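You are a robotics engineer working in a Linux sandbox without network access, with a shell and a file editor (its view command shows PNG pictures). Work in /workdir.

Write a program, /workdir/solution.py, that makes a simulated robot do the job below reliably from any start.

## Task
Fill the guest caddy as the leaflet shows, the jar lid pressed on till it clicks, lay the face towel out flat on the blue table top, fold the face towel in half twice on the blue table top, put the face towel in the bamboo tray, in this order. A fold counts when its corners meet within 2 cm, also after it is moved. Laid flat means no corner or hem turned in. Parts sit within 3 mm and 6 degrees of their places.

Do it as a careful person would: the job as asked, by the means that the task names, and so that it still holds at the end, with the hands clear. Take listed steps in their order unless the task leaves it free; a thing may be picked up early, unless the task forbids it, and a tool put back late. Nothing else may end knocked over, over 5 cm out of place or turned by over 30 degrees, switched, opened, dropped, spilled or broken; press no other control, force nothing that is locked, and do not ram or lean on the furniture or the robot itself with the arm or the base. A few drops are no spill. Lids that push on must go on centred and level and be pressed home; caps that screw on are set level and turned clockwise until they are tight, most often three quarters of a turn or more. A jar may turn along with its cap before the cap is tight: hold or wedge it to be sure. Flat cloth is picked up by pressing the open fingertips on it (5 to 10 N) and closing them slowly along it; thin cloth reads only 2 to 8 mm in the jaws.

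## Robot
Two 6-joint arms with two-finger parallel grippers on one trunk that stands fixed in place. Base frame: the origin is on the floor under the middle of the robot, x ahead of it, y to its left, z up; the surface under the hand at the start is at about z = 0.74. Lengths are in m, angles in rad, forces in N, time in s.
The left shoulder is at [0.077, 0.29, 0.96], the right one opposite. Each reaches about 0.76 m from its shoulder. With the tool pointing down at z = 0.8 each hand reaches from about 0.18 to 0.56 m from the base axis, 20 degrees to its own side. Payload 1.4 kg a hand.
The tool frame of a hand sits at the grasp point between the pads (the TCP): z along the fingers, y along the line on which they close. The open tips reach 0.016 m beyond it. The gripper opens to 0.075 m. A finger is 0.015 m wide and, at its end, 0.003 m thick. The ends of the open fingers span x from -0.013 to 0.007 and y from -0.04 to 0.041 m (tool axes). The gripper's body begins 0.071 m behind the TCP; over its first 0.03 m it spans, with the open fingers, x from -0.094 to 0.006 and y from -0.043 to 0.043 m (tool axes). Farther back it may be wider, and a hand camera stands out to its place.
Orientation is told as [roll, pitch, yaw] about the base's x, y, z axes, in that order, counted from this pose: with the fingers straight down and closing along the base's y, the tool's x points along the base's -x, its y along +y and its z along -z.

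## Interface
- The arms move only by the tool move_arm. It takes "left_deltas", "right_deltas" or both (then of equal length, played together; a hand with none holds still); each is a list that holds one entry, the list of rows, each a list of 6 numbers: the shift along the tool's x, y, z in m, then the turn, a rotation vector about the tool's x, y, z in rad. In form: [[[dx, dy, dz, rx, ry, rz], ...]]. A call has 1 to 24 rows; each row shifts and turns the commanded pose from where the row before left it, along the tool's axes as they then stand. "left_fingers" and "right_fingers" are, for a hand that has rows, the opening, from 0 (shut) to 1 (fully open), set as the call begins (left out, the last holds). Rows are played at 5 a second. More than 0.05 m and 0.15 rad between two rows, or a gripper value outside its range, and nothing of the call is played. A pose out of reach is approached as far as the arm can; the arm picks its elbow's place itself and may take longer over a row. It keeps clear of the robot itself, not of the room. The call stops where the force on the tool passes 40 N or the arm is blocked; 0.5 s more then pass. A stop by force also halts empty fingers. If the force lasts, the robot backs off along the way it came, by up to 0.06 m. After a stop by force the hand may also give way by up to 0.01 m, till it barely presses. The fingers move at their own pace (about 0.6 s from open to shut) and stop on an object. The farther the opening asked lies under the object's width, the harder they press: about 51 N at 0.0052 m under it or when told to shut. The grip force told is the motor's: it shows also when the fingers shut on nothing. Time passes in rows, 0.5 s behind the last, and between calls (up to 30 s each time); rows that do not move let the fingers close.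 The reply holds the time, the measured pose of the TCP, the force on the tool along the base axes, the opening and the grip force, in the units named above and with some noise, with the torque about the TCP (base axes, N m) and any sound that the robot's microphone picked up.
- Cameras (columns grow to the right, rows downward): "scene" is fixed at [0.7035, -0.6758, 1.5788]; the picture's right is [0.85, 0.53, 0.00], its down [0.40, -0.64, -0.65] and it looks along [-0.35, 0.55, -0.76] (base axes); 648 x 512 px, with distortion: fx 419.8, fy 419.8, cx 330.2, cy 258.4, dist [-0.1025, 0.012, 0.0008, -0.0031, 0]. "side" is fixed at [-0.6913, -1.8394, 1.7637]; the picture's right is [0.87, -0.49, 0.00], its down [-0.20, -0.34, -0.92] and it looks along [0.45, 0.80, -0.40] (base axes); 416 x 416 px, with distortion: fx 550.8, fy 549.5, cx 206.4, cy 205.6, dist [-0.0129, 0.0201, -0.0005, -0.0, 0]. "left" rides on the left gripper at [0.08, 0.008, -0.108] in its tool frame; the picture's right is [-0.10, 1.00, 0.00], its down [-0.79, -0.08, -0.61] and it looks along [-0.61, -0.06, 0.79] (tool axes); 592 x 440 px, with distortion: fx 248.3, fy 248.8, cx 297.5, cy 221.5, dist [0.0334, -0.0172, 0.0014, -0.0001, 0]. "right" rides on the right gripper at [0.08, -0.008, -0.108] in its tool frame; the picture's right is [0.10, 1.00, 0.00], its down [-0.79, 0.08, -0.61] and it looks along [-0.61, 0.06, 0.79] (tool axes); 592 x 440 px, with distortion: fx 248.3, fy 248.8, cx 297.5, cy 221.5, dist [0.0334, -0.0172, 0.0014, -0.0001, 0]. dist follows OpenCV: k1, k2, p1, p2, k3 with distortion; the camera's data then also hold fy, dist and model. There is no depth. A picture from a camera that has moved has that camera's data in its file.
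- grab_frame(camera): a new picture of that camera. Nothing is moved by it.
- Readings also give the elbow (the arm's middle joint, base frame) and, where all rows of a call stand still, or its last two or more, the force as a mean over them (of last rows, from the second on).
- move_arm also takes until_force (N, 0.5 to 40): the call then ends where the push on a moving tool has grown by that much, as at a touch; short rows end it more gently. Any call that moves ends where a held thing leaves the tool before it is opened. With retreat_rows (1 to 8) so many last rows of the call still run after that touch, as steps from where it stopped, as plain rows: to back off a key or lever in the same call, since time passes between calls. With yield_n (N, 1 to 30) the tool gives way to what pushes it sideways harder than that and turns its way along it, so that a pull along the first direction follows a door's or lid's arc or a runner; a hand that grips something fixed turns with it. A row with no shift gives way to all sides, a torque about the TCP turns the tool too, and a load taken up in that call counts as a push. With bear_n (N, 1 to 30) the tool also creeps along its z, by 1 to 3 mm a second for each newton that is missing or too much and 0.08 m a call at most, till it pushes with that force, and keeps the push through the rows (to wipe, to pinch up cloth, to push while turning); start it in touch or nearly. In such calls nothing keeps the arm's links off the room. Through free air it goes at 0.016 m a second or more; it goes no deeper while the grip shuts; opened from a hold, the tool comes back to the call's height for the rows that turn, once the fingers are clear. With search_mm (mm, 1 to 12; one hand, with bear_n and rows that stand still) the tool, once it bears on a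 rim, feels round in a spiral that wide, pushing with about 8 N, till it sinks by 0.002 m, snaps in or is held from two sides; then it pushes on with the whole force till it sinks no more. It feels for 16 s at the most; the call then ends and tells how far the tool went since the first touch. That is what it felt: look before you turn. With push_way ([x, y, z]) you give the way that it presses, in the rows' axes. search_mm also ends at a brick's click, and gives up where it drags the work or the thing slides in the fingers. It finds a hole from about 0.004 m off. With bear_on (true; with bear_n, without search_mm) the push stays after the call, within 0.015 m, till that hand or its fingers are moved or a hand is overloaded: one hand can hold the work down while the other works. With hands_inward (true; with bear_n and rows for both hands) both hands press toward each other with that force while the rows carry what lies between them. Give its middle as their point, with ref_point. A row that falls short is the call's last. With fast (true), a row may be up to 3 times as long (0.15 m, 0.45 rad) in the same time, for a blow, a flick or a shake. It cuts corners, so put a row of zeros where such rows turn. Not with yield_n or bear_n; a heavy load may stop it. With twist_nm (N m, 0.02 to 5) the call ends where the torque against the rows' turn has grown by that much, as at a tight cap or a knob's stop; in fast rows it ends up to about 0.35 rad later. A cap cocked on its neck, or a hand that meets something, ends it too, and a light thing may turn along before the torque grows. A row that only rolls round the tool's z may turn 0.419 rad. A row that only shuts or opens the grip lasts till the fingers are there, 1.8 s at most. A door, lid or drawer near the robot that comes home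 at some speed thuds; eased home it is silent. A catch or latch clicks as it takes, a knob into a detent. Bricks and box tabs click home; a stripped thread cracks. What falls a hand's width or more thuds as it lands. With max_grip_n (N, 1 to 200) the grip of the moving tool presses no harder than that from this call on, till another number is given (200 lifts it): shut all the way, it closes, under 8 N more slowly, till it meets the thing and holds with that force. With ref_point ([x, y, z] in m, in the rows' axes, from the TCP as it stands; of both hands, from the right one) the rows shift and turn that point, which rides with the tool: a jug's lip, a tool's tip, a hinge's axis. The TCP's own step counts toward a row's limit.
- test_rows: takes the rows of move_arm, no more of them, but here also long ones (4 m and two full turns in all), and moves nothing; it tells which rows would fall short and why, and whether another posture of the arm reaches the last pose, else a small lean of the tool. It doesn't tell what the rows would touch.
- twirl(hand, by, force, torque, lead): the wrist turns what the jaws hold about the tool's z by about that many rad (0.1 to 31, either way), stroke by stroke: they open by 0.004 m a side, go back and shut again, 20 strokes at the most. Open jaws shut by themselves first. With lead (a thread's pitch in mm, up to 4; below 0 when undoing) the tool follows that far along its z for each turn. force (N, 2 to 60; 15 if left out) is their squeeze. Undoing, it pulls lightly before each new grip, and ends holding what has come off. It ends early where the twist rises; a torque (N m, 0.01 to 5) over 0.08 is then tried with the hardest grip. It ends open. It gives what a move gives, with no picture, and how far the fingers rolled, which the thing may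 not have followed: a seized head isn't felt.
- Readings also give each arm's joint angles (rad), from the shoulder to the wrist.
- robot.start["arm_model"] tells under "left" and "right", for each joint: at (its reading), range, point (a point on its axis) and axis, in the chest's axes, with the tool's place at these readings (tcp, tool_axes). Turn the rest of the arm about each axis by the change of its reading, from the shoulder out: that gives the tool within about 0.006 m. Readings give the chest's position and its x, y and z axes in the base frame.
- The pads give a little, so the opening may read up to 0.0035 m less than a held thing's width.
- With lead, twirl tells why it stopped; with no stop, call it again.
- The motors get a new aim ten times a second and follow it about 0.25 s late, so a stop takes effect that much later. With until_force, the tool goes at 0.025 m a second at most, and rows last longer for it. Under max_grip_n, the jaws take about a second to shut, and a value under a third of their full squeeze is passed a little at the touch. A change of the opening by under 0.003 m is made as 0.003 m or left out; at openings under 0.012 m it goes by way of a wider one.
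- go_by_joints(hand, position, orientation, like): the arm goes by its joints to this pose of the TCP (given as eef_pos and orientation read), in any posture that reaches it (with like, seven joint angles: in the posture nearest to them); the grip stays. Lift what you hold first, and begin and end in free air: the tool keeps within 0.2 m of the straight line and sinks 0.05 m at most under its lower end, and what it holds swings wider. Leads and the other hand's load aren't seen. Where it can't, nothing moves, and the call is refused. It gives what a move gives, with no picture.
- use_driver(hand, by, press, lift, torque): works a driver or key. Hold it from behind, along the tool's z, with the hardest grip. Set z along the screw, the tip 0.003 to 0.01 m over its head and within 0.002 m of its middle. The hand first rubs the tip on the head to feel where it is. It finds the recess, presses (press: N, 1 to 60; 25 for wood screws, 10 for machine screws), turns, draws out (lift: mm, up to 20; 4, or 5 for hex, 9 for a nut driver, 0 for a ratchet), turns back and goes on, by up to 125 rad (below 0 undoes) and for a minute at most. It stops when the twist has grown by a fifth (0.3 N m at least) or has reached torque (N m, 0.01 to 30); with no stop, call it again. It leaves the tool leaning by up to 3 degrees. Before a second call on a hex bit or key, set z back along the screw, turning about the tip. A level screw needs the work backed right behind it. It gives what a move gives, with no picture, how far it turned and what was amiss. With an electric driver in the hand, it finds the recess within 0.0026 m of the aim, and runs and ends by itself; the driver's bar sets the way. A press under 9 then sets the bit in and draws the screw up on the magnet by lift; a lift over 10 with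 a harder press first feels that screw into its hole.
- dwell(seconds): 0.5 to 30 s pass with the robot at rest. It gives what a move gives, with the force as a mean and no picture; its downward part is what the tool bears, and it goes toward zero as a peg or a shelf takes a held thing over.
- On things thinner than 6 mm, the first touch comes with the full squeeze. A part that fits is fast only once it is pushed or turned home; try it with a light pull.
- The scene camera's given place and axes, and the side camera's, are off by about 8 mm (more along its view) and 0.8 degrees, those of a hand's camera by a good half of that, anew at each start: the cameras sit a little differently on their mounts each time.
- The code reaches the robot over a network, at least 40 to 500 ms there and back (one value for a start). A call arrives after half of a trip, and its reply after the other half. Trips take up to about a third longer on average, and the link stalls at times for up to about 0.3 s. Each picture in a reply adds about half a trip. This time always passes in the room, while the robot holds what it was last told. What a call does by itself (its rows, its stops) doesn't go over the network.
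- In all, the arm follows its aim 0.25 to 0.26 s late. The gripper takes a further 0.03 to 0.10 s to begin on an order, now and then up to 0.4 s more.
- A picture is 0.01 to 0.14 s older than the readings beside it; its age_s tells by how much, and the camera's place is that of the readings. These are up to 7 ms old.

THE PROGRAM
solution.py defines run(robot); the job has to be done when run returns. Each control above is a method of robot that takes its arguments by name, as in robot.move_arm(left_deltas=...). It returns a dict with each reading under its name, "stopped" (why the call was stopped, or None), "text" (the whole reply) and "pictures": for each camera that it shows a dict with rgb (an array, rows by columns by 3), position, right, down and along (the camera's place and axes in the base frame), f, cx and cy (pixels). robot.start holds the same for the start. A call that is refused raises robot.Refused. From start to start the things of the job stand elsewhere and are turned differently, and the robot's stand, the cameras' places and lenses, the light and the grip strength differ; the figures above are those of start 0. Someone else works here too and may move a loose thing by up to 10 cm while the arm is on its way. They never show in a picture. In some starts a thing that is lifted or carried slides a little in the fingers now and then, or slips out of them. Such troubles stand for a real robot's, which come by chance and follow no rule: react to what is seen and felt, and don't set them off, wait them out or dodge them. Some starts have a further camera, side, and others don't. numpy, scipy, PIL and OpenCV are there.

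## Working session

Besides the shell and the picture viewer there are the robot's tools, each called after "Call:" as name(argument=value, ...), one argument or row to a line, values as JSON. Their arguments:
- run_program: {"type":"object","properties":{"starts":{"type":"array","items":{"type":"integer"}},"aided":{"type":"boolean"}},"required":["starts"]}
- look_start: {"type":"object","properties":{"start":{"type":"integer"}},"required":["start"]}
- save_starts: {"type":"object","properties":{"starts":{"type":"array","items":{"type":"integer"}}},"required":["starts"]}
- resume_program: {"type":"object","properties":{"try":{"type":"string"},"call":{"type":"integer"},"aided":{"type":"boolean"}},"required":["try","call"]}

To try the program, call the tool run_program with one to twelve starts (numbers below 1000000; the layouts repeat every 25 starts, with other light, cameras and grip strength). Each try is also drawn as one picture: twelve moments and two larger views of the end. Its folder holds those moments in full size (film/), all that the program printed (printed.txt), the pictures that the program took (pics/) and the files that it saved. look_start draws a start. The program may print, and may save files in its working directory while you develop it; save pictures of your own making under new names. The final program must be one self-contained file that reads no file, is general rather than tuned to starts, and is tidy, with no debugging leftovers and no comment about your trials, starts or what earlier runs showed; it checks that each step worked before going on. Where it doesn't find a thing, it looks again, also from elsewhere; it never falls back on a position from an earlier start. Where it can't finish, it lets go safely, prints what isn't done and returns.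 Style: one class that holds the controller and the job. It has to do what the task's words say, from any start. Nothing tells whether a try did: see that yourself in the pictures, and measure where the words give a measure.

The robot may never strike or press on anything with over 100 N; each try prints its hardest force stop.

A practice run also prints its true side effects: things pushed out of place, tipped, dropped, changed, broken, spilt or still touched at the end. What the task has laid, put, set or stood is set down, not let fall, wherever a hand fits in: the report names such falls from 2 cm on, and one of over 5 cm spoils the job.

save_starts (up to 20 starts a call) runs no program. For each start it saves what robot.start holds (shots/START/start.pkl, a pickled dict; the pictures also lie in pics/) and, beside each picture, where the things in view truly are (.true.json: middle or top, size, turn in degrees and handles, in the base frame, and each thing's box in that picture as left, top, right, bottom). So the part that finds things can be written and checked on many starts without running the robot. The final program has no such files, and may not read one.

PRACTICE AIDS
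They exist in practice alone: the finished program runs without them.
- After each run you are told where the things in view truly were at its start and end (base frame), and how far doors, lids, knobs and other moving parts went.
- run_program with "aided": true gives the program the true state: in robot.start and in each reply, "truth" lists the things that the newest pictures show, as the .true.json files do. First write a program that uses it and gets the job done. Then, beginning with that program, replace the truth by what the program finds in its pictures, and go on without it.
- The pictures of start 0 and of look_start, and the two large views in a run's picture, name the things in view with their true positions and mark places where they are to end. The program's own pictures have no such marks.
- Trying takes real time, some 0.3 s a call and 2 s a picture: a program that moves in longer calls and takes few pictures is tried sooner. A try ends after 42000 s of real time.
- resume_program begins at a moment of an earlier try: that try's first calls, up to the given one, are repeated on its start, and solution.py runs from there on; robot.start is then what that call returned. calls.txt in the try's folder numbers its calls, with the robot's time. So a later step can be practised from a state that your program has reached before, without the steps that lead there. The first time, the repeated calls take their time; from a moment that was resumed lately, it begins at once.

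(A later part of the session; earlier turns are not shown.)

```bash
cd /workdir; cat src/35_cloth.py; cat src/90_job.py; cat dev/x24.py dev/xw.py dev/build.sh
```

```text
# ---------------------------------------------------------------------------- cloth

TOWEL = 0.295           # length of a hem
CLOTH = TABLE + 0.004   # level of a single layer
LAYER = 0.006           # how much each layer adds where the cloth lies loosely
PINCH = 0.042           # opening of the fingers as they come down on cloth
INSET = 0.017           # how far inside a corner they come down
BITE = 0.017            # how much cloth the inner finger draws in as they shut across an edge
DRAG = 0.06             # how far the towel is dragged as it is laid, which unrolls its far hem
SQUEEZED = {1: 0.0018, 2: 0.0031, 4: 0.0073}   # least opening of jaws that hold so many layers
# Turns of a hand from the way that leads into a corner, each with its cost.  The fingers shut
# square to a hem, since on the slant the weave gives; best across the hem that is lifted.
TWISTS = {-0.8: 0.0, 2.35: 0.1, 0.8: 1.2, -2.35: 1.3}
# How far inside the middle of a side a hand may take it, and how far turned; the best first.
SIDE_HOLDS = sorted(product((0.025, 0.035, 0.045), np.linspace(-0.6, 0.6, 9)),
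                    key=lambda hold: hold[0] + 0.05 * abs(hold[1]))
# How the towel lies when flat, folded once, folded twice and stored: its sides, by how much they may
# be too short and too long, how far its outline may stray from them, how far its layers may end
# apart at the corners where they are free, and the level of its edges.
Lie = namedtuple("Lie", "sides short long stray free level")
FLAT = Lie((TOWEL, TOWEL), 0.015, 0.03, 0.0095, {}, CLOTH)
HALF = Lie((TOWEL, 0.147), 0.013, 0.018, 0.014, {2: 0.016, 3: 0.016}, CLOTH + 0.003)
QUARTER = Lie((0.15, 0.15), 0.02, 0.025, 0.016, {2: 0.019}, CLOTH + 0.008)
STORED = Lie((0.15, 0.15), 0.025, 0.03, 0.018, {1: 0.019}, CLOTH + 0.012)
PLAN = np.moveaxis(np.mgrid[0.08:0.9:0.001, -0.7:0.5:0.001], 0, -1)


def plan_map(views, images, z):
    """The views' images laid on the level z and blended, and where any view shows that level."""
    coarse = np.dstack([PLAN[2::5, 2::5], np.full_like(PLAN[2::5, 2::5, 0], z)])
    total, weight = np.zeros((2,) + PLAN.shape[:2], np.float32)
    for view, image in zip(views, images):
        pixels, far = (cv2.resize(values.astype(np.float32), PLAN.shape[1::-1])
                       for values in (project(view, coarse), norm(coarse - view.place)))
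        shown = 1 - cv2.dilate(view.own, np.ones((7, 7), np.uint8)).astype(np.float32)
        shown[:2] = shown[-2:] = shown[:, :2] = shown[:, -2:] = 0.0
        trust = sample(shown, pixels) / far ** 8
        total += trust * sample(image.astype(np.float32), pixels)
        weight += trust
    return total / np.maximum(weight, 1e-6), weight > 0


def straight_edge(before, after):
    """The ends of the longest straight line at which one map gives way to the other along x."""
    change = cv2.blur(np.roll(before, 5, 0) * np.roll(after, -5, 0), (3, 5))[:, ::4]
    points = PLAN[:, ::4][(change > 0.4) & (change == maximum_filter1d(change, 15, 0))]
    best = points[:0]
    for yaw in np.arange(-0.6, 0.6, 0.01):
        across = points @ yawed(yaw)[:2, 0]
        counts, limits = np.histogram(across, np.arange(-0.3, 1.2, 0.004))
        mine = points[np.abs(across - limits[np.argmax(counts[1:] + counts[:-1]) + 1]) < 0.005]
        best = max(best, mine, key=len)
    if len(best) < 25:
        return None
    middle, way = line_through(best[np.argsort(best[:, 1])])
    return middle + np.percentile((best - middle) @ way, [2, 98])[:, None] * way


def cloth_outline(views, z=CLOTH):
    """The towel's outline on the table, anticlockwise and a point a millimetre, or None.

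    It holds what all views agree on, which leaves out cloth that only stands in the line of
    sight.  seen tells for each point whether the views show what lies beyond it.
    """
    share, known = np.ones(PLAN.shape[:2], np.float32), np.zeros(PLAN.shape[:2], bool)
    for view in views:
        near = cv2.dilate(colour_mask(view, ["towel"]), np.ones((5, 5), np.uint8)) > 0.5
        yellow, shown = plan_map([view], [np.clip(-view.blue - view.red, 0, 1) * near], z)
        share, known = np.where(shown, np.minimum(share, yellow), share), known | shown
    mask = cv2.GaussianBlur(share * known, (0, 0), 1.0) > 0.5
    mask = cv2.morphologyEx(mask.astype(np.uint8), cv2.MORPH_OPEN, np.ones((3, 3), np.uint8))
    contours = cv2.findContours(mask, cv2.RETR_EXTERNAL, cv2.CHAIN_APPROX_NONE)[0]
    contour = max(contours, key=cv2.contourArea, default=None)
    if contour is None or cv2.contourArea(contour) < 1500:
        return None
    points = PLAN[0, 0] + 0.001 * gaussian_filter1d(contour[:, 0, ::-1].astype(float), 1.5, axis=0,
                                                    mode="wrap")
    area = cv2.contourArea(points.astype(np.float32), oriented=True)
    points = resampled(points if area > 0 else points[::-1], 0.001)[0]
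    known = cv2.erode(known.astype(np.uint8), np.ones((9, 9), np.uint8))
    i, j = np.round((points - PLAN[0, 0]) / 0.001).astype(int).T
    return Record(points=points, seen=known[i, j] > 0, area=abs(area), middle=points.mean(0))


def line_through(points):
    """A point on the line that fits the points best, and its way from the first to the last."""
    middle = points.mean(0)
    way = np.linalg.svd(points - middle, full_matrices=False)[2][0]
    return middle, way * np.sign(way @ (points[-1] - points[0]))


def crossing(line, other):
    (p, way), (q, other_way) = line, other
    normal = turned_left(other_way)
    return p + way * ((q - p) @ normal) / (way @ normal)


def bends(cloth, arm=18):
    """How far the outline turns to the left at each point, judged over arm millimetres."""
    ahead = np.roll(cloth.points, -arm, 0) - cloth.points
    behind = cloth.points - np.roll(cloth.points, arm, 0)
    return np.arctan2((turned_left(behind) * ahead).sum(1), (behind * ahead).sum(1))


def cloth_corners(cloth):
    """The outline's sharp corners in their order, each with the way that leads into the cloth
    and a doubt that it is a true corner which lies flat and alone."""
    turn, wide, corners = bends(cloth), bends(cloth, 45), []
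    for i in np.flatnonzero((turn > 0.7) & (turn == maximum_filter1d(turn, 31, mode="wrap"))):
        around = np.arange(i - 30, i + 31) % len(turn)
        if cloth.seen[around[18:-18]].all():
            points = cloth.points[around]
            inward = unit(unit(points[0] - points[30]) + unit(points[-1] - points[30]))
            doubt = 2 * max(0.0, 1.2 - turn[i], turn[i] - 2.0) + 2 * max(0.0, 1.3 - wide[i])
            corners.append(Record(index=i, xy=points[30], inward=inward, doubt=doubt, turn=turn[i]))
    return corners


def hems(cloth):
    """Pairs of corners that may be the ends of a hem, in the outline's order, the likeliest first."""
    corners, turn, found = cloth_corners(cloth), bends(cloth), []
    for a, b in permutations(corners, 2):
        between = np.arange(a.index, a.index + (b.index - a.index) % len(turn)) % len(turn)
        inner, short = turn[between[20:-20]], TOWEL - 0.001 * len(between)
        if abs(short) < 0.07:
            doubt = (a.doubt + b.doubt + abs(short) / 0.025
                     + 2 * max(0.0, inner.max() - 0.6) + 3 * max(0.0, -inner.min() - 0.3))
            found.append(Record(ends=(a, b), doubt=doubt))
    return sorted(found, key=lambda hem: hem.doubt)


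def near_corner(view, corner):
    """A sharp corner of a single layer, as a near view shows it."""
    cloth = cloth_outline([view])
    if cloth is not None:
        misfit, xy = min(((norm(c.xy - corner.xy) + 0.015 * (c.doubt + norm(c.inward - corner.inward)),
                           tuple(c.xy)) for c in cloth_corners(cloth)), default=(np.inf, None))
        if misfit < 0.055:
            return np.array(xy)
        if norm(cloth.points - corner.xy).min() < 0.012:
            return corner.xy
    raise Trouble("the towel is not where it was seen")


def square_corner(view, corner, z=CLOTH):
    """Where the outermost edges of all layers would meet at a corner, as a near view shows it."""
    cloth, xy = cloth_outline([view], z), corner.xy
    sides = unit(corner.inward + np.outer([1.0, -1.0], turned_left(corner.inward)))
    for window in (0.08, 0.06, 0.05):
        local = np.empty((0, 2)) if cloth is None else (cloth.points[cloth.seen] - xy) @ sides.T
        local = local[(np.abs(local) < window).all(1)]
        if len(local) < 50:
            raise Trouble("the towel is not where it was seen")
        xy = xy + np.percentile(local, 8, axis=0) @ sides
    return xy


def quadrangle(cloth):
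    """The four straight sides that fit the outline: their corners in order, and for each corner
    how far the cloth stays away from it; misfit is how far the outline strays from the sides."""
    points = cloth.points
    corners = cv2.boxPoints(cv2.minAreaRect((points * 1000).astype(np.float32))) / 1000.0
    corners = corners[np.argsort([heading(corner - cloth.middle) for corner in corners])]
    for _ in range(3):
        ways = np.roll(corners, -1, 0) - corners
        along = ((points[:, None] - corners) * ways).sum(-1) / norm(ways) ** 2
        off = np.abs(((points[:, None] - corners) * turned_left(unit(ways))).sum(-1))
        sides = []
        for i in range(4):
            mine = (off.argmin(1) == i) & (np.abs(along[:, i] - 0.5) < 0.42) & cloth.seen
            if mine.sum() < 30:
                return None
            sides.append(line_through(points[mine]))
        corners = np.array([crossing(sides[i - 1], sides[i]) for i in range(4)])
    corners = np.roll(corners, -np.argmin(corners @ [1.0, -1.0]), 0)
    return Record(corners=corners, sides=norm(np.roll(corners, -1, 0) - corners),
                  missing=norm(points[:, None] - corners).min(0),
                  misfit=off.min(1)[cloth.seen].max())


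def corners_of(points):
    """The corners of a rectangle, each with the way that halves its angle."""
    inward = unit(unit(np.roll(points, 1, 0) - points) + unit(np.roll(points, -1, 0) - points))
    return [Record(xy=xy, inward=way, turn=np.pi / 2) for xy, way in zip(points, inward)]


def raggedness(cloth, corners, i):
    """How far the layers seem to end apart at a corner, by what is missing of that corner and by
    the steps in its outline."""
    sides = unit(corners[[i - 1, (i + 1) % 4]] - corners[i])
    local = (cloth.points - corners[i]) @ np.linalg.inv(sides)
    local = local[(np.abs(local) < 0.045).all(1)]
    hull = cv2.convexHull(local.astype(np.float32))
    step = max(cv2.pointPolygonTest(hull, point, True) for point in local.tolist())
    return (local - local.min(0)).sum(1).min() + 2 * step


def neat_corners(cloth, lie, slack=0.0):
    """The corners, from near left by way of near right, of a towel that lies neatly so; else None."""
    shape = quadrangle(cloth)
    if (shape is None or cloth.seen.mean() < 0.9 or shape.misfit > lie.stray + slack
            or shape.missing.max() > 1.2 * lie.stray + slack):
        return None
    extra = shape.sides - np.tile(lie.sides, 2)
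    if (extra.min() < -lie.short - slack or extra.max() > lie.long + slack
            or any(raggedness(cloth, shape.corners, i) > most + slack for i, most in lie.free.items())):
        return None
    return shape.corners


def swung(first, last, shares):
    """The two ends of a hem on their way from one place to another, at shares of that way."""
    (a, b), (c, d), shares = np.array(first)[:, :2], np.array(last)[:, :2], np.array(shares)
    angles = heading(b - a) + shares * wrap(heading(d - c) - heading(b - a))
    lengths = norm(b - a) + shares * (norm(d - c) - norm(b - a))
    half = (lengths / 2 * np.array([np.cos(angles), np.sin(angles)])).T
    middles = (a + b + np.outer(shares, c + d - a - b)) / 2
    return middles - half, middles + half

    # ------------------------------------------------------------------------ the job

    def look_around(self):
        with suppress(Trouble):
            self.find([*LANDMARK, *SEATS], HANDS)
        if any(name not in self.things for name in LANDMARK):
            raise Trouble("cannot find the caddy and the tray")
        self.park("right")

    def do_job(self):
        steps = [("find the things", self.look_around)]
        steps += [(f"put the {name} in its place", partial(self.seat_part, name)) for name in SEATS]
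        steps += [("fold the towel and put it in the tray", self.do_towel)]
        try:
            while steps:
                steps[0][1]()
                del steps[0]
        except (Trouble, self.robot.Refused) as trouble:
            print(f"Giving up: {trouble}.  Not done:", "; ".join(words for words, _ in steps))
        else:
            print("The job is done.")
        with suppress(Trouble, self.robot.Refused):
            if self.held:
                self.free_hand()
            self.park(*HANDS)


def run(robot):
    GuestCaddyJob(robot).do_job()
# whole jobs and towel cycles with randomised scoops
T_END = 980
RNG = [None]
def pick(*v): return v[RNG[0].integers(len(v))]
_see2 = GuestCaddyJob.see_towel
def see_towel(J, *a):
    if _T[0] > T_END + 130 * (STEP[0] in ('f2', 'even', 'tray')): raise SystemError('limit')
    return _see2(J, *a)
GuestCaddyJob.see_towel = see_towel
_f2, _mf, _scoop, _even = GuestCaddyJob.fold_again, GuestCaddyJob.move_folded, GuestCaddyJob.scoop, GuestCaddyJob.even_out
def fold_again(J, *a):
    k = dict(shares=pick((0.0,), (0.7, 0.42, 0.0)), deeper=pick(0.002, 0.01), pushed=pick(0.018, 0.026)); log('VARIANT f2', k)
    return _f2(J, *a, **k)
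def move_folded(J, *a):
    o, r = pick((0.058, 0.42), (0.066, 0.34))
    k = dict(shares=pick((0.0,), (0.7, 0.42, 0.0)), opening=o, roll=r); log('VARIANT move', k)
    return _mf(J, *a, **k)
def scoop(J, spot, inward, *a):
    r = _scoop(J, spot, inward, *a); log('BITE', im([r @ inward, r @ turned_left(inward)]), 'pitch', spot.attitude[1], 'corner', im(spot.corners[0].xy)); return r
GuestCaddyJob.fold_again, GuestCaddyJob.move_folded, GuestCaddyJob.scoop = fold_again, move_folded, scoop
def even_twice(J, quarter, square):
    points = _even(J, quarter, square)
    quarter = neat_corners(J.see_towel(points, QUARTER.level), QUARTER)
    return points if quarter is None else _even(J, quarter, square)
def main(robot):
    n = start_number(robot); LIMIT[0] = 100; RNG[0] = np.random.default_rng(n)
    if n % 25 in (1, 6, 15):
        J = towel_job(robot); GuestCaddyJob.even_out = even_twice
        while True:
            J.do_towel(); rel(J, 'END')
            if _T[0] > T_END - 330: break
            with suppress(Trouble): J.shake_open(J.see_towel(J.things['tray'].p[:2] + ring(0.1, 0.1, 0.0, 0.0, 4)[:, :2], STORED.level), J.towel_place())
        J.park(*HANDS)
    else:
        J = GuestCaddyJob(robot)
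        try: J.do_job()
        finally: rel(J, 'END'); log('PARTS', [n + in_seat(J, n)[1:] for n in SEATS])
run = tapped(main)

import os, re, functools, zlib
def im(v): return (np.asarray(v) * 1000).round().astype(int).tolist()
def jaws(J): return mm([J.reading[h + '_opening'] for h in HANDS])
def tw(J):
    J.robot.grab_frame(camera='scene'); t = J.robot.thing('face towel')
    return None if t is None else np.array(t['own_corners'])
def rel(J, tag):
    c = tw(J)
    if c is None: return log(tag, 'no truth')
    d = norm(c[:, None, :2] - c[:, :2])
    log(tag, im(c), 'open', J.robot.thing('face towel')['lies_open'], 'near', im(np.sort(d, 1)[:, 1]), 'wide', im(d.max()), jaws(J), [im(J.tip(h)) for h in HANDS if J.tip(h)[2] < .795])
    return c
STEP = ['', 0]
def stage(name, tag):
    f = getattr(GuestCaddyJob, name)
    def g(J, *a, **k):
        STEP[:] = tag, 0
        if tag == 'lay': log('LAY', {h: (im(o.take.tip[:2]), o.take.attitude[:2].round(2).tolist(), o.put.attitude[:2].round(2).tolist()) for h, o in a[0].items()})
        else: log('STEP', tag, a[2:] if tag == 'tug' else '')
        try: return f(J, *a, **k)
        except Trouble as e: log('TROUBLE', tag, e); raise
        finally: rel(J, tag + '.end')
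    setattr(GuestCaddyJob, name, g)
for n, t in dict(lay='lay', tug='tug', fold_once='f1', fold_again='f2', even_out='even', put_in_tray='tray', put_cloth_down='down').items(): stage(n, t)
def after(name, tags):
    f = getattr(GuestCaddyJob, name)
    def g(J, *a, **k):
        r = f(J, *a, **k); STEP[1] += 1
        if STEP[0] in tags and inspect.stack()[1].function != 'let_slip': rel(J, '%s.%s%d' % (STEP[0], name[0], STEP[1]))
        return r
    setattr(GuestCaddyJob, name, g)
after('pinch', ('lay', 'f1', 'tug')); after('scoop', ('f2', 'even', 'tray')); after('carry', ('f2', 'even', 'tray'))
def _seen(J, cl, *a):
    q = quadrangle(cl); rel(J, 'look')
    return f"neat {[n for n, lie in enumerate((FLAT, HALF, QUARTER, STORED)) if neat_corners(cl, lie) is not None]} seen {cl.seen.mean():.2f} area {cl.area:.4f} " + (f"{im(q.corners)} sides {im(q.sides)} missing {im(q.missing)} misfit {im(q.misfit)} rag {[im(raggedness(cl, q.corners, i)) for i in (1, 2, 3)] if q.missing.max() < .03 else ''}" if q else '') + f" hems {[round(float(h.doubt), 1) for h in hems(cl)[:3]]}"
spy('see_towel', _seen)
def _logged(f):
    def g(v, c, *a, **k):
        r = f(v, c, *a, **k); log('near', v.hand, im(r), im(r - c.xy)); return r
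    return g
near_corner = _logged(near_corner); square_corner = _logged(square_corner)
LIMIT = [14]
_see = GuestCaddyJob.see_towel
def see_towel(J, *a):
    LIMIT[0] -= 1
    if LIMIT[0] < 0: raise SystemError('limit')
    return _see(J, *a)
GuestCaddyJob.see_towel = see_towel
def start_number(robot):
    m = re.search(r'start(\d+)', os.getcwd()); log('cwd', os.getcwd())
    return int(m.group(1)) if m else zlib.crc32(repr(robot.start['left_joint angles']).encode() + repr(robot.start['right_eef_pos']).encode())
def vary(name, **k):
    log('VARIANT', name, k); setattr(GuestCaddyJob, name, functools.partialmethod(getattr(GuestCaddyJob, name), **k))
def towel_job(robot):
    J = GuestCaddyJob(robot)
    J.find(['caddy', 'tray'], HANDS)
    for n in SEATS:
        t = true_of(J, n)
        if t: J.things[n] = Record(p=t[0], axes=yawed(t[1]))
    return J
#!/bin/bash
# usage: build.sh [experiment files...]; with none: the clean solution
cd /workdir
if [ $# -eq 0 ]; then cat src/*.py > solution.py; else cat src/*.py dev/harness.py "$@" > solution.py; fi
python -m py_compile solution.py && wc -l solution.py
```

```bash
cd /workdir; sed -n 270,302p src/70_towel.py; cat dev/lib.py | head -80; ls dev | tr '\n' ' '; ls runs | tail -14; cat dev/seq.sh dev/lg.sh
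```

```text
                for twist, cost in TWISTS.items():
                    take = (cost < 1 or not over) and self.take_spot(hand, end, twist + over * np.pi / 2)
                    put = take and self.put_spot(hand, goal, twist)
                    if put:
                        cost *= max(1.0, end.turn / 1.6)
                        options[hand].append(Record(take=take, put=put,
                                                    cost=cost + take.cost + put.cost + 0.3 * over))
            plans.append(self.pair(options))
        return min(filter(None, plans), key=plan_cost, default=None)

    def best_lay(self, cloth, square):
        """The plan for the surest hem that needs little turning and was not tried in vain; or None."""
        best = (6.0, None)
        for hem in hems(cloth)[:8]:
            a, b = (end.xy for end in hem.ends)
            again = sum(norm((a + b) / 2 - middle) < 0.04 for middle in self.hems_tried)
            doubt = hem.doubt + again * (0.3 if cloth.area > 0.9 * TOWEL ** 2 else 1.2) \
                + 0.4 * abs(wrap(heading(b - a) - heading(square[1] - square[0])))
            plan = doubt < best[0] - 0.3 and self.plan_lay(hem, square)
            if plan and doubt + 0.4 * plan_cost(plan) < best[0]:
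                best = doubt + 0.4 * plan_cost(plan), plan
        return best[1]

    def lay(self, plan, square):
        """Lifts the towel by a hem till it hangs, and draws it out on the table towards the robot."""
        takes, puts = ({hand: getattr(plan[hand], end) for hand in HANDS} for end in ("take", "put"))
        ahead = unit(square[3] - square[0])
        lengths = {hand: (square[3] - puts[hand].tip[:2]) @ ahead for hand in HANDS}

        def over(hand, far, height):
            return at(puts[hand].tip[:2] + far * ahead, TABLE + height)

        beyond = next((far for far in np.arange(DRAG + 0.025, 0.02, -0.01) if all(
import glob,sys,pickle,json,os,time
sys.path.insert(0,'/workdir/dev')
open('/tmp/all.py','w').write(''.join(open(_f).read() for _f in sorted(glob.glob('/workdir/src/*.py'))))
exec(compile(open('/tmp/all.py').read(),'/tmp/all.py','exec'))
from cam import load, truth
from montage import montage
np.set_printoptions(precision=2,suppress=True,linewidth=200)
NAMES={'soap dish':'dish','guest soap':'soap','balm jar':'jar','jar lid':'lid','lotion bottle':'bottle','tooth mug':'mug','guest caddy':'caddy','bamboo tray':'tray','leaflet':'leaflet'}
def rpy(o): return Rotation.from_euler('xyz',o).as_matrix()@DOWN
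def bgr(v): return np.ascontiguousarray(np.clip(v['rgb'] if isinstance(v,dict) else v.rgb,0,255).astype(np.uint8)[...,::-1])
def true_pose(t):
    return np.array([t['centre'][0],t['centre'][1],t['foot_top_z'][0]]),yawed(np.radians(t['yaw']+90))
def big(v,s=3): return cv2.resize(bgr(v),None,fx=s,fy=s,interpolation=cv2.INTER_CUBIC)
def dots(o,uv,s=3,col=(0,0,255),r=1):
    for a in np.reshape(uv,(-1,2)):
        if np.abs(a).max()<5000: cv2.circle(o,tuple(((a+0.5)*s-0.5).round().astype(int).tolist()),r,col,-1)

def log(*a): print(*a)
def run_log(r):
    D=pickle.load(open(glob.glob(f'/workdir/runs/{r}/log.pkl')[0],'rb'))
    for n,kw,rr in D['calls']:
        for p in (rr.get('pictures') or {}).values(): p['rgb']=cv2.imdecode(p['rgb'],1)
    return D
class Fake:
    def __init__(s,start): s.start=start
    def grab_frame(s,camera): return s.r
    def dwell(s,seconds): return s.reading
def replay(r,upto=None):
    "yields (call number, job, view, reply) for each hand picture"
    D=run_log(r); rb=Fake(D['start']); J=GuestCaddyJob(rb)
    for i,(n,kw,rr) in enumerate(D['calls'][:upto]):
        if n=='grab_frame':
            if kw['camera'] in HANDS: rb.r=rr; yield i+1,J,J.look(kw['camera']),rr
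        elif 'left_eef_pos' in rr: J.reading=rr
def top(views,c,half=0.25,z=0.744,s=1000):
    g=np.moveaxis(np.mgrid[c[0]+half:c[0]-half:-1/s,c[1]+half:c[1]-half:-1/s],0,-1)
    ims=[sample(v.rgb,project(v,np.dstack([g,np.full(g.shape[:2],z)]))) for v in views]
    o=np.ascontiguousarray(np.max(ims,0).astype(np.uint8)[...,::-1])
    return o,(lambda p:((np.array(c[:2])+half-np.array(p)[...,:2])*s)[...,::-1])
def towel_truth(rr): return next((t for t in rr.get('truth') or [] if t['name']=='face towel'),None)
def draw_cloth(views,cl,t=None,half=0.22):
    o,px=top(views,cl.middle,half)
    dots(o,px(cl.points[cl.seen][::4]),1,(0,255,0),0); dots(o,px(cl.points[~cl.seen][::4]),1,(0,0,255),1)
    for c in cloth_corners(cl):
        cv2.line(o,tuple(px(c.xy).astype(int).tolist()),tuple(px(c.xy+.03*c.inward).astype(int).tolist()),(255,0,0),2); cv2.putText(o,'%.1f'%c.doubt,tuple((px(c.xy-.01*c.inward)+[-20,0]).astype(int).tolist()),0,.4,(120,0,0),1)
    H=hems(cl)[:2]
    for k,h in enumerate(H):
        a,b=[px(e.xy).astype(int) for e in h.ends]; cv2.line(o,tuple(a.tolist()),tuple(b.tolist()),(255,0,255),2-k); cv2.putText(o,'%.1f'%h.doubt,tuple(((a+b)//2).tolist()),0,.5,(0,0,0),2)
    if t:
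        for i,c in enumerate(t['own_corners']): dots(o,px(c),1,(0,0,255),3); cv2.putText(o,str(i),tuple((px(c)+4).astype(int).tolist()),0,.5,(0,0,255),1)
    return o
def layout(s):
    T={}
    for k in (s%25+25,s%25):
        if k<40: T.update(truth(k))
    return T
class Replayer:
    "feeds a run's logged replies to the present code, whatever it asks; stops at the first call of another kind"
    Refused=RuntimeError
    def __init__(s,r): s.D=run_log(r); s.start=s.D['start']; s.i=0
def states(r):
    return pickle.load(open(f'/workdir/runs/{r}/states.pkl','rb'))
def job_at(D,S,k):
    "the job as it was just before grab_frame call k, with a robot that returns that picture"
    J=GuestCaddyJob.__new__(GuestCaddyJob); vars(J).update(pickle.loads(S[k])); J.robot=Fake(D['start']); J.robot.r=D['calls'][k-1][2]; J.robot.reading=J.reading
    if 'arms' not in D: D['arms']=GuestCaddyJob(J.robot).arms
    J.arms=D['arms']; vars(J).setdefault('sag',dict.fromkeys(HANDS,np.zeros(6))); vars(J).setdefault('had_mishap',False); vars(J).setdefault('shifted',[]); vars(J).setdefault('lag',dict.fromkeys(HANDS,LAG)); return J
def restore(r,call,D=None):
    D=D or run_log(r); J=job_at(D,states(r),call)
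    return J,D['calls'][call-1][1]['camera'],J.robot.r
def overlay(J,v,s=2,crop=(0,300)):
    o=big(v,s)
    for n,t in J.things.items():
        if n in J.held: g=J.held[n]; t=Record(p=v.tcp+v.tool@g.p,axes=v.tool@g.axes)
        if overlap(v,n,v.dark.astype(np.float32),v.dark*0,t.p,t.axes)[1]<.05: continue
        pts=bright_edges(v,n,t.p,t.axes)[0] if len(SHAPES[n].edges) else outline(v,n,t.p,t.axes)[0]
        dots(o,project(v,pts),s,(0,0,255) if n in J.held else (255,0,0),1)
    return o[crop[0]*s:crop[1]*s]
base.py build.sh cam.py colstat.py drops.py e1.py e2.py e3.py ed.py errm.py f1p.py f2.py firsts.py fits.pkl folds.py harness.py hp.py lays.py ld.py lg.sh lib.py mk_held.py mk_tab.py montage.py pics.py rs.py see.sh seq.sh sights.py sim.py smoke.py snaps.sh spy.py src_050 src_054 src_old_api stack.py t_a.py t_arms.py t_ch.py t_cl.py t_cl2.py t_cor.py t_dry.py t_err.py t_f1.py t_f2.py t_f3.py t_fall.py t_filt.py t_fing.py t_flat.py t_flat2.py t_flip.py t_fric.py t_full.py t_h3.py t_half.py t_half2.py t_half3.py t_hang.py t_heap.py t_held.py t_held2.py t_held3.py t_held4.py t_hv.py t_js.py t_kp.py t_lab.py t_lag.py t_lag2.py t_lag3.py t_lay.py t_lay2.py t_lays.py t_leaf.py t_looks.py t_low.py t_miss.py t_near.py t_ov.py t_own.py t_pe.py t_pin.py t_pj.py t_plan.py t_plan2.py t_plan3.py t_press.py t_put.py t_raw.py t_res.py t_ridge.py t_right.py t_room.py t_sc.py t_scoop.py t_seat.py t_self.py t_self2.py t_self3.py t_sh2.py t_sh3.py t_shape.py t_side.py t_slip.py t_stack.py t_steps.py t_tm.py t_top.py t_tp.py t_tr.py t_tr2.py t_trial.py t_trial2.py t_ts.py t_tw.py t_two.py tt.py v0.py x1.py x10.py x11.py x12.py x13.py x14.py x2.py x20.py x21.py x22.py x23.py x24.py x3.py x4.py x5.py x6.py x7.py x8.py x9.py xc.py xr.py xt.py xw.py 054_start226
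054_start231
055_start153
055_start155
055_start167
055_start169
055_start170
055_start172
055_start240
055_start251
055_start256
055_start265
055_start276
055_start281
#!/bin/bash
# seq.sh RUN: one line per start with the steps and how open the towel lay after each
for d in /workdir/runs/${1}_start*; do echo -n "${d##*start}: "; grep -E '^\[[0-9]+ [0-9]+\] ([a-z0-9]+\.end|END|TROUBLE [a-z0-9]+ )' $d/log.txt | grep -v 'TROUBLE in' | sed -E 's/^\[([0-9]+) [0-9]+\] (f2|tray)\.end .*wide ([0-9]+).*/\2@\1(w\3)/; s/^\[([0-9]+) [0-9]+\] f1\.end .*near \[([0-9, ]+)\].*/f1@\1(\2)/; s/^\[([0-9]+) [0-9]+\] ([a-z0-9]+)\.end .*open ([0-9.]+) .*/\2@\1(\3)/; s/^\[[0-9 ]+\] TROUBLE.*/!/; s/^\[[0-9 ]+\] END.*wide ([0-9]+).*/END(w\1)/; s/, /,/g' | tr '\n' ' '; echo; done
#!/bin/bash
# lg.sh RUN pattern width starts...
r=$1; pat=$2; w=$3; shift 3
for d in /workdir/runs/${r}_start*; do s=${d##*start}; if [ $# -gt 0 ] && [[ ! " $* " =~ " $s " ]]; then continue; fi; echo "== $s"; grep -E "$pat" $d/log.txt | sed 's/array//g; s/np.float64//g; s/, /,/g' | cut -c1-$w; done
```

```bash
cd /workdir/dev; ./seq.sh 055; grep -n "^\[4[5-9][0-9] \|^\[5[0-3][0-9] " ../runs/055_start251/log.txt | cut -c1-260 | head -60
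```

```text
153: down@158(0.53) tug@159(0.53) lay@190(0.95) lay@220(0.99) f1@246(15,5,5,15) f2@268(w29) down@290(0.4) tug@291(0.4) lay@316(0.63) lay@346(0.66) lay@376(0.7) down@402(0.68) tug@403(0.68) lay@433(0.7) lay@461(0.71) lay@489(0.71) down@516(0.39) tug@517(0.39) lay@542(0.61) END(w290) 
155: ! tug@209(0.33) down@212(0.33) ! tug@252(0.37) down@255(0.37) lay@288(0.96) lay@314(1.0) f1@341(9,10,10,9) f2@361(w218) down@382(0.34) tug@383(0.34) lay@409(0.96) lay@435(1.0) f1@462(13,17,17,13) down@485(0.38) tug@486(0.38) lay@512(0.54) lay@546(0.98) END(w414) 
167: down@166(0.45) tug@167(0.45) down@195(0.39) tug@196(0.39) down@219(0.48) tug@220(0.48) lay@241(0.42) lay@270(0.44) lay@295(0.44) down@321(0.44) tug@322(0.44) lay@350(0.56) lay@376(0.6) lay@403(0.52) down@429(0.35) tug@430(0.35) down@453(0.42) tug@454(0.42) lay@476(0.48) down@499(0.46) tug@500(0.46) END(w277) 
169: down@200(0.35) tug@201(0.35) down@221(0.47) tug@222(0.47) lay@245(0.82) lay@275(0.87) lay@301(1.0) f1@325(9,17,17,9) f2@349(w31) down@385(0.38) tug@386(0.38) lay@411(0.58) lay@441(1.0) f1@465(7,12,12,7) down@489(0.35) tug@490(0.35) lay@515(0.69) END(w392) 
170: down@159(0.43) tug@160(0.43) lay@190(1.0) f1@216(9,12,12,9) f2@238(w21) even@258(0.25) down@280(0.29) tug@281(0.29) down@301(0.56) tug@302(0.56) down@323(0.45) tug@324(0.45) down@344(0.46) tug@345(0.46) lay@370(0.66) down@394(0.51) tug@395(0.51) lay@416(0.92) lay@445(0.98) f1@473(6,7,7,6) f2@495(w29) down@515(0.36) tug@516(0.36) lay@548(0.38) END(w273) 
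172: down@206(0.5) tug@207(0.5) lay@229(0.99) lay@275(1.0) f1@302(11,11,11,11) f2@324(w20) ! even@335(0.26) down@338(0.26) even@358(0.26) down@380(0.55) tug@381(0.55) lay@407(0.59) lay@433(0.58) lay@459(0.58) lay@484(1.0) f1@511(4,11,11,4) END(w298) 
240: ! lay@25(0.35) down@28(0.35) lay@53(1.0) lay@77(1.0) f1@105(8,13,13,8) ! f2@120(w302) down@123(0.52) f2@140(w26) ! tug@156(0.28) down@159(0.28) down@184(0.29) tug@185(0.29) down@212(0.29) tug@213(0.29) down@241(0.45) tug@242(0.45) lay@273(0.7) lay@302(0.61) lay@327(0.6) down@351(0.59) tug@352(0.59) lay@378(0.63) lay@408(0.6) down@434(0.58) tug@435(0.58) lay@462(0.62) lay@495(0.53) down@520(0.41) tug@521(0.41) 
251: lay@38(0.58) lay@65(1.0) f1@91(6,8,8,6) f2@111(w31) down@140(0.47) tug@141(0.47) down@161(0.29) tug@162(0.29) lay@194(0.55) down@220(0.34) tug@221(0.34) lay@246(0.49) down@271(0.32) tug@272(0.32) lay@297(0.29) lay@328(0.99) f1@355(5,8,8,5) f2@376(w19) ! even@389(0.28) down@392(0.28) ! even@415(0.27) down@418(0.27) ! even@431(0.28) down@434(0.28) down@458(0.44) tug@459(0.44) lay@488(0.94) down@511(0.47) tug@512(0.47) ! tug@522(0.47) down@525(0.47) 
256: down@31(0.47) tug@32(0.47) lay@57(0.98) lay@86(1.0) f1@113(24,21,21,24) down@136(0.37) tug@137(0.37) down@169(0.28) tug@170(0.28) down@197(0.34) tug@198(0.34) ! lay@211(0.34) down@214(0.34) ! lay@224(0.34) down@227(0.34) ! lay@240(0.34) down@243(0.34) ! lay@256(0.34) down@259(0.34) down@282(0.25) tug@283(0.25) down@309(0.39) tug@310(0.39) lay@335(0.99) lay@366(0.99) lay@392(1.0) f1@417(9,5,5,9) 
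265: lay@38(0.95) lay@64(0.96) lay@90(0.99) lay@117(0.99) ! f1@139(273,253,253,273) down@142(0.94) lay@165(0.99) f1@193(21,17,17,21) down@218(0.55) tug@219(0.55) ! lay@261(0.51) down@264(0.55) ! lay@303(0.51) down@306(0.54) down@329(0.48) tug@330(0.48) lay@354(0.83) lay@379(0.89) lay@406(0.92) ! lay@432(0.9) down@435(0.92) lay@464(0.92) down@489(0.91) tug@490(0.91) lay@515(0.92) 
276: lay@44(0.59) lay@69(0.59) down@91(0.62) tug@92(0.62) lay@125(0.97) lay@151(1.0) f1@177(6,11,11,6) f2@199(w25) even@221(0.24) down@248(0.45) tug@249(0.45) lay@273(0.67) lay@303(0.99) f1@329(7,5,5,7) f2@347(w21) ! even@358(0.27) down@361(0.27) ! even@374(0.27) down@377(0.27) even@395(0.26) ! even@410(0.27) down@413(0.27) down@433(0.31) tug@434(0.31) ! tug@473(0.3) down@476(0.3) down@499(0.43) tug@500(0.43) 
281: down@33(0.49) tug@34(0.49) lay@61(0.98) lay@90(0.99) ! f1@113(272,253,253,272) down@116(0.94) lay@137(0.99) f1@162(17,8,8,17) f2@184(w31) ! even@198(0.27) down@201(0.27) ! even@213(0.28) down@216(0.28) even@236(0.27) even@262(0.25) ! tray@277(w26) down@280(0.26) ! tray@294(w29) down@297(0.27) down@317(0.22) tug@318(0.22) down@343(0.47) tug@344(0.47) lay@371(0.57) lay@397(0.99) f1@424(16,19,19,16) down@445(0.34) tug@446(0.34) lay@473(0.84) lay@499(1.0) 
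200:[450 831] grip [(0.0063, 48.0)]
201:[452 832] tug.p1 [[434, -339, 743], [439, -351, 762], [433, -346, 766], [427, -338, 742]] open 0.26 near [7, 8, 7, 7] wide 18 [74.9, 6.3] [[440, -354, 749]]
202:[453 837] STEP down 
203:[456 847] grip [(0.0429, 0.2), (0.0422, 0.1)]
204:[458 849] down.end [[414, -15, 743], [268, -250, 761], [333, -8, 743], [434, -116, 743]] open 0.44 near [81, 213, 81, 103] wide 277 [42.9, 42.2] []
205:[459 849] tug.end [[414, -15, 743], [268, -250, 761], [333, -8, 743], [434, -116, 743]] open 0.44 near [81, 213, 81, 103] wide 277 [42.9, 42.2] []
206:[468 869] look [[414, -15, 743], [268, -250, 761], [333, -8, 743], [434, -116, 743]] open 0.44 near [81, 213, 81, 103] wide 277 [74.9, 74.9] []
207:[468 869] see_towel neat [] seen 1.00 area 0.0359 [[325, -3], [274, -273], [524, -120], [530, -71]] sides [275, 293, 50, 216] missing [14, 21, 5, 12] misfit 30 rag [31, 34, 24] hems [2.1, 3.0, 3.2]
208:[468 869] LAY {'left': ([378, -25], [-1.73, 0.0], [0.01, 0.0]), 'right': ([289, -242], [-0.47, 0.0], [-0.01, 0.0])}
209:[477 882] settle tries 2 err [-0.6, 0.7, -2.9] from [3.2, 2.7, 0.9] 
210:[477 882] settle tries 0 err [-0.3, -0.1, 0.4] from [-0.3, -0.1, 0.4] 
211:[479 887] grip [(0.0023, 57.6), (0.004, 58.8)]
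212:[481 888] lay.p1 [[402, -11, 757], [276, -239, 760], [326, -13, 743], [432, -116, 743]] open 0.41 near [76, 199, 76, 109] wide 260 [2.3, 3.6] [[403, -22, 762], [292, -245, 757]]
213:[486 907] grip [(0.0304, 0.1), (0.03, 0.0)]
214:[488 909] lay.end [[297, -17, 743], [308, -287, 751], [586, -295, 743], [589, 1, 743]] open 0.94 near [270, 270, 278, 293] wide 402 [30.4, 30.4] []
215:[495 923] look [[297, -17, 743], [308, -287, 751], [586, -295, 743], [589, 1, 743]] open 0.94 near [270, 270, 278, 293] wide 402 [74.9, 74.9] []
216:[495 923] see_towel neat [] seen 1.00 area 0.0803 [[310, -16], [316, -293], [594, -296], [596, -2]] sides [277, 278, 294, 287] missing [2, 4, 9, 10] misfit 10 rag [5, 8, 10] hems [0.2, 0.4]
217:[495 923] STEP tug (0.36,)
218:[501 937] settle tries 2 err [-0.2, -0.2, -1.4] from [1.4, -1.9, -0.4] 
219:[503 942] grip [(0.0043, 58.8)]
220:[505 943] tug.p1 [[300, -36, 750], [305, -281, 749], [586, -294, 743], [589, 1, 743]] open 0.94 near [245, 245, 281, 291] wide 400 [74.9, 4.0] [[315, -34, 752]]
221:[506 947] STEP down 
222:[509 957] grip [(0.0419, 0.0), (0.0419, 0.0)]
223:[511 958] down.end [[304, -289, 753], [405, -123, 743], [611, -36, 745], [380, -108, 743]] open 0.47 near [194, 29, 224, 29] wide 398 [41.9, 42.2] []
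224:[512 958] tug.end [[304, -289, 753], [405, -123, 743], [611, -36, 745], [380, -108, 743]] open 0.47 near [194, 29, 224, 29] wide 398 [41.9, 42.2] []
225:[518 969] look [[304, -289, 753], [405, -123, 743], [611, -36, 745], [380, -108, 743]] open 0.47 near [194, 29, 224, 29] wide 398 [74.9, 74.9] []
226:[518 969] see_towel neat [] seen 1.00 area 0.0404 [[343, -80], [301, -310], [635, -38], [445, -15]] sides [234, 430, 191, 121] missing [3, 12, 16, 1] misfit 19 rag [31, 22, 9] hems [1.8, 4.3, 4.4]
227:[518 969] STEP tug (0.36,)
228:[521 984] TROUBLE tug the towel is not where it was seen
229:[522 984] tug.end [[304, -289, 753], [405, -123, 743], [611, -36, 745], [380, -108, 743]] open 0.47 near [194, 29, 224, 29] wide 398 [74.9, 43.6] []
230:[522 984] STEP down 
231:[523 986] grip [(0.0429, 0.0), (0.0436, 0.2)]
232:[525 987] down.end [[304, -289, 753], [405, -123, 743], [611, -36, 745], [380, -108, 743]] open 0.47 near [194, 29, 224, 29] wide 398 [42.9, 43.6] []
233:[525 987] Traceback (most recent call last):
```

```bash
cd /workdir/runs; for r in 044 045 046 047 048 049 050 051 052 053 054 055; do n=$(ls -d ${r}_start* 2>/dev/null | wc -l); echo -n "$r n=$n : "; for d in ${r}_start*; do t=$(tail -n 3 $d/calls.txt 2>/dev/null | tail -1 | cut -c1-40 | tr -s ' ' | cut -d' ' -f1-4); echo -n "$(stat -c %y $d/film.png | cut -c12-16) "; done; echo; done; tail -3 055_start251/calls.txt | cut -c1-200; ls -la --time-style=full-iso 055_start251 | head -20; ls 055_start251/pics | wc -l
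```

```text
044 n=1 : 00:00 
045 n=0 :  
046 n=12 : 00:00 00:00 00:00 00:00 00:00 00:00 00:00 00:00 00:00 00:00 00:00 00:00 
047 n=12 : 00:00 00:00 00:00 00:00 00:00 00:00 00:00 00:00 00:00 00:00 00:00 00:00 
048 n=12 : 00:00 00:00 00:00 00:00 00:00 00:00 00:00 00:00 00:00 00:00 00:00 00:00 
049 n=12 : 00:00 00:00 00:00 00:00 00:00 00:00 00:00 00:00 00:00 00:00 00:00 00:00 
050 n=12 : 00:00 00:00 00:00 00:00 00:00 00:00 00:00 00:00 00:00 00:00 00:00 00:00 
051 n=12 : 00:00 00:00 00:00 00:00 00:00 00:00 00:00 00:00 00:00 00:00 00:00 00:00 
052 n=12 : 00:00 00:00 00:00 00:00 00:00 00:00 00:00 00:00 00:00 00:00 00:00 00:00 
053 n=12 : 00:00 00:00 00:00 00:00 00:00 00:00 00:00 00:00 00:00 00:00 00:00 00:00 
054 n=12 : 00:00 00:00 00:00 00:00 00:00 00:00 00:00 00:00 00:00 00:00 00:00 00:00 
055 n=12 : 00:00 00:00 00:00 00:00 00:00 00:00 00:00 00:00 00:00 00:00 00:00 00:00 
523 986.1 s move_arm
524 987.1 s move_arm
525 987.3 s grab_frame
total 71208
drwxr-xr-x   4 agent agent     4096 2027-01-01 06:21:38.710151919 +0000 .
drwxr-xr-x 202 agent agent     4096 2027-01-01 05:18:35.042013629 +0000 ..
-rw-r--r--   1 agent agent    11173 1970-01-01 00:00:00.000000000 +0000 calls.txt
drwxr-xr-x   2 agent agent     4096 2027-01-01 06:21:38.658151917 +0000 film
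-rw-r--r--   1 agent agent  1332124 1970-01-01 00:00:00.000000000 +0000 film.png
-rw-r--r--   1 agent agent 68614733 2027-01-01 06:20:44.026149920 +0000 log.pkl
-rw-r--r--   1 agent agent    22950 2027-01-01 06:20:43.970149918 +0000 log.txt
drwxr-xr-x   2 agent agent    16384 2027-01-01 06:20:43.939713484 +0000 pics
-rw-r--r--   1 agent agent      314 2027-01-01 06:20:43.970149918 +0000 printed.txt
-rw-r--r--   1 agent agent   139848 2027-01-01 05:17:43.037237763 +0000 solution.py
-rw-r--r--   1 agent agent  2747682 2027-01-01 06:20:35.595217371 +0000 states.pkl
354stat: cannot statx '045_start*/film.png': No such file or directory
```

```bash
cd /workdir/dev; cat t_lay2.py | head -60; echo ------; cat t_looks.py; echo -----; cat spy.py harness.py | head -150
```

```text
# outcome of lays whose two hands held true corners of one hem, by twist and side of the towel
import re,glob,ast,sys,numpy as np
N=np.linalg.norm; rows=[]
for d in sorted(sum((glob.glob('/workdir/runs/%s_start*'%r) for r in sys.argv[1:]),[])):
    s=d.split('/')[-1].replace('start','')[1:]; P=None; c0=None
    for l in open(d+'/log.txt'):
        if '] LAY' in l: P=ast.literal_eval(l.split('LAY',1)[1].strip()); call=l[1:].split()[0]; p=None; before=o
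        m=re.match(r'\[(\d+) \d+\] (\S+) (\[\[.*?\]\]) open (\S+) .*wide (\d+) \[(.*?)\] (.*)',l)
        if not m: continue
        c=np.array(ast.literal_eval(m[3]),float); o=float(m[4])
        if m[2]=='lay.p1':
            tips=np.array(ast.literal_eval(m[7]),float)
            if len(tips)==2:
                d2=N(tips[:,None,:2]-c[:,:2],axis=-1); p=d2.argmin(1); dist=d2.min(1); j=m[6]
        if m[2]=='lay.end' and P and p is not None and (p[0]-p[1])%2 and dist.max()<45:
            far=[(p[0]+(p[0]-p[1]))%4,(p[1]+(p[1]-p[0]))%4]; u=(c[p[0]]-c[p[1]])[:2]; yaw=np.arctan2(-u[0],u[1])
            rows.append('%.2f from %.2f %s@%s lay%d put %5.2f %5.2f take %5.2f %5.2f pitch %.2f %.2f d %2d %2d j%s len %d %d hem %d yaw %5.2f x %d %d z %s'%(o,before,s,call,int(s[3:])%25,P['left'][2][0],P['right'][2][0],P['left'][1][0],P['right'][1][0],P['left'][2][1],P['right'][2][1],*dist,j,N((c[p[0]]-c[far[0]])[:2]),N((c[p[1]]-c[far[1]])[:2]),N(u),yaw,c[p[0],0],c[p[1],0],(c[[*p,*far],2]-743).astype(int).tolist()))
print('\n'.join(sorted(rows)))
------
# t_looks.py cols RUN:from:to ... : the towel as each see_towel saw it
from lib import *
import re
ims=[]; cols=int(sys.argv[1]); Z=float(os.environ.get('S',.7))
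for arg in sys.argv[2:]:
    r,lo,hi=arg.split(':'); r=r.replace('_','_start'); L=open(f'/workdir/runs/{r}/log.txt').read().split('\n'); D=run_log(r); S=states(r); a=0
    for l in L:
        m=re.match(r'\[(\d+) \d+\] (\S+)',l)
        if not m: continue
        if m[2].endswith('.end') or m[2] in('find','check_seated'): a=int(m[1])
        if m[2]=='see_towel':
            b=int(m[1]); views=[]
            if int(lo)<=b<=int(hi):
                for k in sorted(S):
                    if a<k<=b:
                        J=job_at(D,S,k); n=k
                        while n+1<=b and n+1 not in S and D['calls'][n][1].get('camera')==D['calls'][k-1][1].get('camera'): n+=1
                        h=D['calls'][k-1][1]['camera']; J.robot.r=min((D['calls'][j-1][2] for j in range(k,n+1)),key=lambda rr:glare(make_view(rr['pictures'][h]))); views.append(J.look(h))
                cl=cloth_outline(views); o=draw_cloth(views,cl,towel_truth(J.robot.r))[:440,:440]
                ims.append(cv2.putText(cv2.resize(o,None,fx=Z,fy=Z),'%s@%d'%(arg.split(':')[0],b),(5,15),0,.5,(0,0,255),2))
            a=b
while len(ims)%cols: ims.append(ims[0]*0)
cv2.imwrite('/workdir/view/a.png',np.vstack([np.hstack(ims[i:i+cols]) for i in range(0,len(ims),cols)]))
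-----

TRUE_NAME = dict(dish='soap dish', soap='guest soap', jar='balm jar', lid='jar lid', bottle='lotion bottle', mug='tooth mug', caddy='guest caddy', tray='bamboo tray')
def mm(v): return np.round(np.asarray(v) * 1000, 1).tolist()
def true_of(J, name):
    t = next((t for t in J.robot.truth or [] if t['name'] == TRUE_NAME[name] and 'centre' in t), None)
    return t and (np.array([*t['centre'][:2], t['foot_top_z'][0]]), np.radians(t['yaw'] + 90), t['tilt'])
def versus(J, name):
    t, th = true_of(J, name), J.things.get(name)
    if not t or not th: return f'{name} none'
    per = SHAPES[name].period
    return f"{name} {mm(th.p - t[0])}" + (' %.1fdeg' % np.degrees(wrap(heading(th.axes[:, 0]) - t[1], min(per, np.pi))) if per else '')
def in_seat(J, name):
    t, c = true_of(J, name), true_of(J, 'caddy')
    if not t or not c: return 'no truth'
    return f"T {mm((t[0] - c[0]) @ yawed(c[1]) - [0, SEATS[name][0], SEATS[name][1]])} yaw {np.degrees(wrap(t[1] - c[1], np.pi)):.0f} tilt {t[2]}"
def spy(name, say):
    if not hasattr(GuestCaddyJob, name): return
    f = getattr(GuestCaddyJob, name)
    def g(self, *a, **k):
        try: r = f(self, *a, **k)
        except Trouble as e:
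            if not getattr(e, 'told', 0): log('TROUBLE in', name, e); e.told = 1
            raise
        try: s = say(self, r, *a, **k)
        except Exception as e: s = 'spy error %r' % e
        if s is not None: log(name, s)
        return r
    setattr(GuestCaddyJob, name, g)
def short(r): return r and {k: np.round(v, 3).tolist() for k, v in vars(r).items() if isinstance(v, (float, int, np.floating))}
FIT = [None]
_fc = fit_closely
def fit_closely(*a, **k):
    FIT[:] = _fc(*a, **k), FIT[0]; return FIT[0]
SETTLE = [0, 0]
_settle = GuestCaddyJob.settle
def settle(J, h, pose, *a, **k):
    SETTLE[:] = _T[1], mm(J.pose(h)[0] - pose[0]); return _settle(J, h, pose, *a, **k)
GuestCaddyJob.settle = settle
def fitted(): return f'share {FIT[0].share:.2f} n {FIT[0].count}'
spy('find', lambda J, r, names, *a, **k: [versus(J, n) for n in J.things] + [J.table_front])
spy('see_part', lambda J, r, views, n, *a: f'{n} ' + ('%.2f z%.3f' % (J.things[n].score, J.things[n].p[2]) + ' LYING' * int(lies(n, J.things[n])) if r else 'NOT FOUND'))
spy('fit_part', lambda J, r, v, n, *a: f'{versus(J, n)} {fitted()} tilt {np.degrees(tilt_of(J.things[n].axes)):.0f} {v.landmarks}')
spy('plan_hold', lambda J, r, n, *a, **k: f'{n} {r and (HOLDS[n].grips + HOLDS[n].righting).index(r.grip)} {short(r)}' if inspect.stack()[2].function == 'approach' else None)
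spy('see_held', lambda J, r, v, n: f'{n} ' + ' '.join(f"{'*' * int(norm(v.tcp + v.tool @ J.held[n].p - f.p) < 1e-6)}{f.share:.2f}/{f.count} {np.round(np.r_[f.twist[:3] @ v.tool, f.twist[3:] @ v.tool][[1, 3, 5]] * 1000).astype(int).tolist()}" for f in FIT[1::-1]) + f' {v.landmarks} E {mm((v.tcp + v.tool @ J.held[n].p - J.seat(n).p) @ J.seat(n).axes)} {in_seat(J, n)}')
spy('settle', lambda J, r, h, pose, *a, **k: f'tries {_T[1] - SETTLE[0]} err {mm(J.pose(h)[0] - pose[0])} from {SETTLE[1]} ' + ''.join(in_seat(J, n) for n in J.held) if len(J.seated) < 6 and 'dish' in J.things else None)
spy('grip', lambda J, r, o, *a, **k: [(J.reading[h + '_opening'], J.reading[h + '_finger_force']) for h in o] if len(J.seated) < 6 else None)
spy('go', lambda J, r, h, *p, **k: f"press {k['press']} err {mm(J.pose(h)[0] - p[-1][0])} F {J.force(h)} " + ''.join(in_seat(J, n) for n in J.held) if k.get('press') else None)
spy('goes_home', lambda J, r, n, *a: f'{n} {r}')
spy('set_down', lambda J, r, n, *a: f'{versus(J, n)}')
spy('make_room', lambda J, r, n, *a: f'{n} {r}')
spy('move', lambda J, r, paths, *a, **k: ('carry ' + str([np.round(p * 1000).astype(int).tolist() for p, _ in paths['left']])) if J.held and inspect.stack()[2].function == 'travel' and len(paths['left']) > 1 else None)
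for _n in ('travel', 'pick', 'approach', 'stand_up', 'insert', 'free_hand'): spy(_n, lambda J, r, *a, **k: None)
spy('check_seated', lambda J, r, n: f'DONE {n} {in_seat(J, n)} est {mm((J.things[n].p - J.seat(n).p) @ J.seat(n).axes)} {versus(J, "caddy")}')
_free = GuestCaddyJob.free_hand
def free_hand(J):
    if J.held or getattr(J, 'last_free', None) == len(J.seated):
        J.robot.grab_frame(camera='scene'); log('SCENE', [(t['name'].split()[-1], mm(t['centre']), t['tilt']) for t in J.robot.truth or [] if t['name'] in TRUE_NAME.values() and 'centre' in t])
    J.last_free = len(J.seated)
    return _free(J)
GuestCaddyJob.free_hand = free_hand
STATES = {}
_look = GuestCaddyJob.look
def look(self, hand):
    STATES[_T[1] + 1] = pickle.dumps({k: v for k, v in vars(self).items() if k not in ('robot', 'arms') and k != 'reading'} | {'reading': {k: v for k, v in self.reading.items() if k not in ('pictures', 'text')}})
    pickle.dump(STATES, open('states.pkl', 'wb'))
    return _look(self, hand)
GuestCaddyJob.look = look


# ============================================================================ DEV HARNESS
import pickle, time, traceback, inspect
np.set_printoptions(precision=3, suppress=True, linewidth=200)
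_LOG = open('log.txt', 'w')
_T = [0.0, 0]; EXTRA = {}
def log(*a):
    print('[%d %.0f]' % (_T[1], _T[0]), *a, file=_LOG, flush=True)
class Tap:
    def __init__(s, robot):
        s.r = robot; s.start = robot.start; s.Refused = robot.Refused; s.calls = []; s.truth = robot.start.get('truth')
    def __getattr__(s, name):
        f = getattr(s.r, name)
        def call(**kw):
            t0 = time.process_time()
            r = f(**kw)
            _T[1] += 1; _T[0] = r.get('time_s', _T[0])
            if r.get('truth'): s.truth = r['truth']
            rr = dict(r)
            if r.get('pictures'):
                rr['pictures'] = {c: {**p, 'rgb': cv2.imencode('.png', np.ascontiguousarray(p['rgb']))[1]} for c, p in r['pictures'].items()}
            s.calls.append((name, kw, rr))
            if r.get('stopped'): log('STOP', r['stopped'])
            for line in r['text'].split('\n'):
                if 'heard' in line or 'first touch' in line or 'out of reach' in line: log('TEXT', line[:300])
            return r
        return call
    def thing(s, name):
        return next((t for t in s.truth or [] if t['name'] == name), None)
def tapped(main):
    def run(robot):
        tap = Tap(robot)
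        try:
            main(tap)
        except Exception:
            log(traceback.format_exc()); print(traceback.format_exc()[-90:])
        pickle.dump(dict(start=robot.start, calls=tap.calls, **EXTRA), open('log.pkl', 'wb'))
    return run
```

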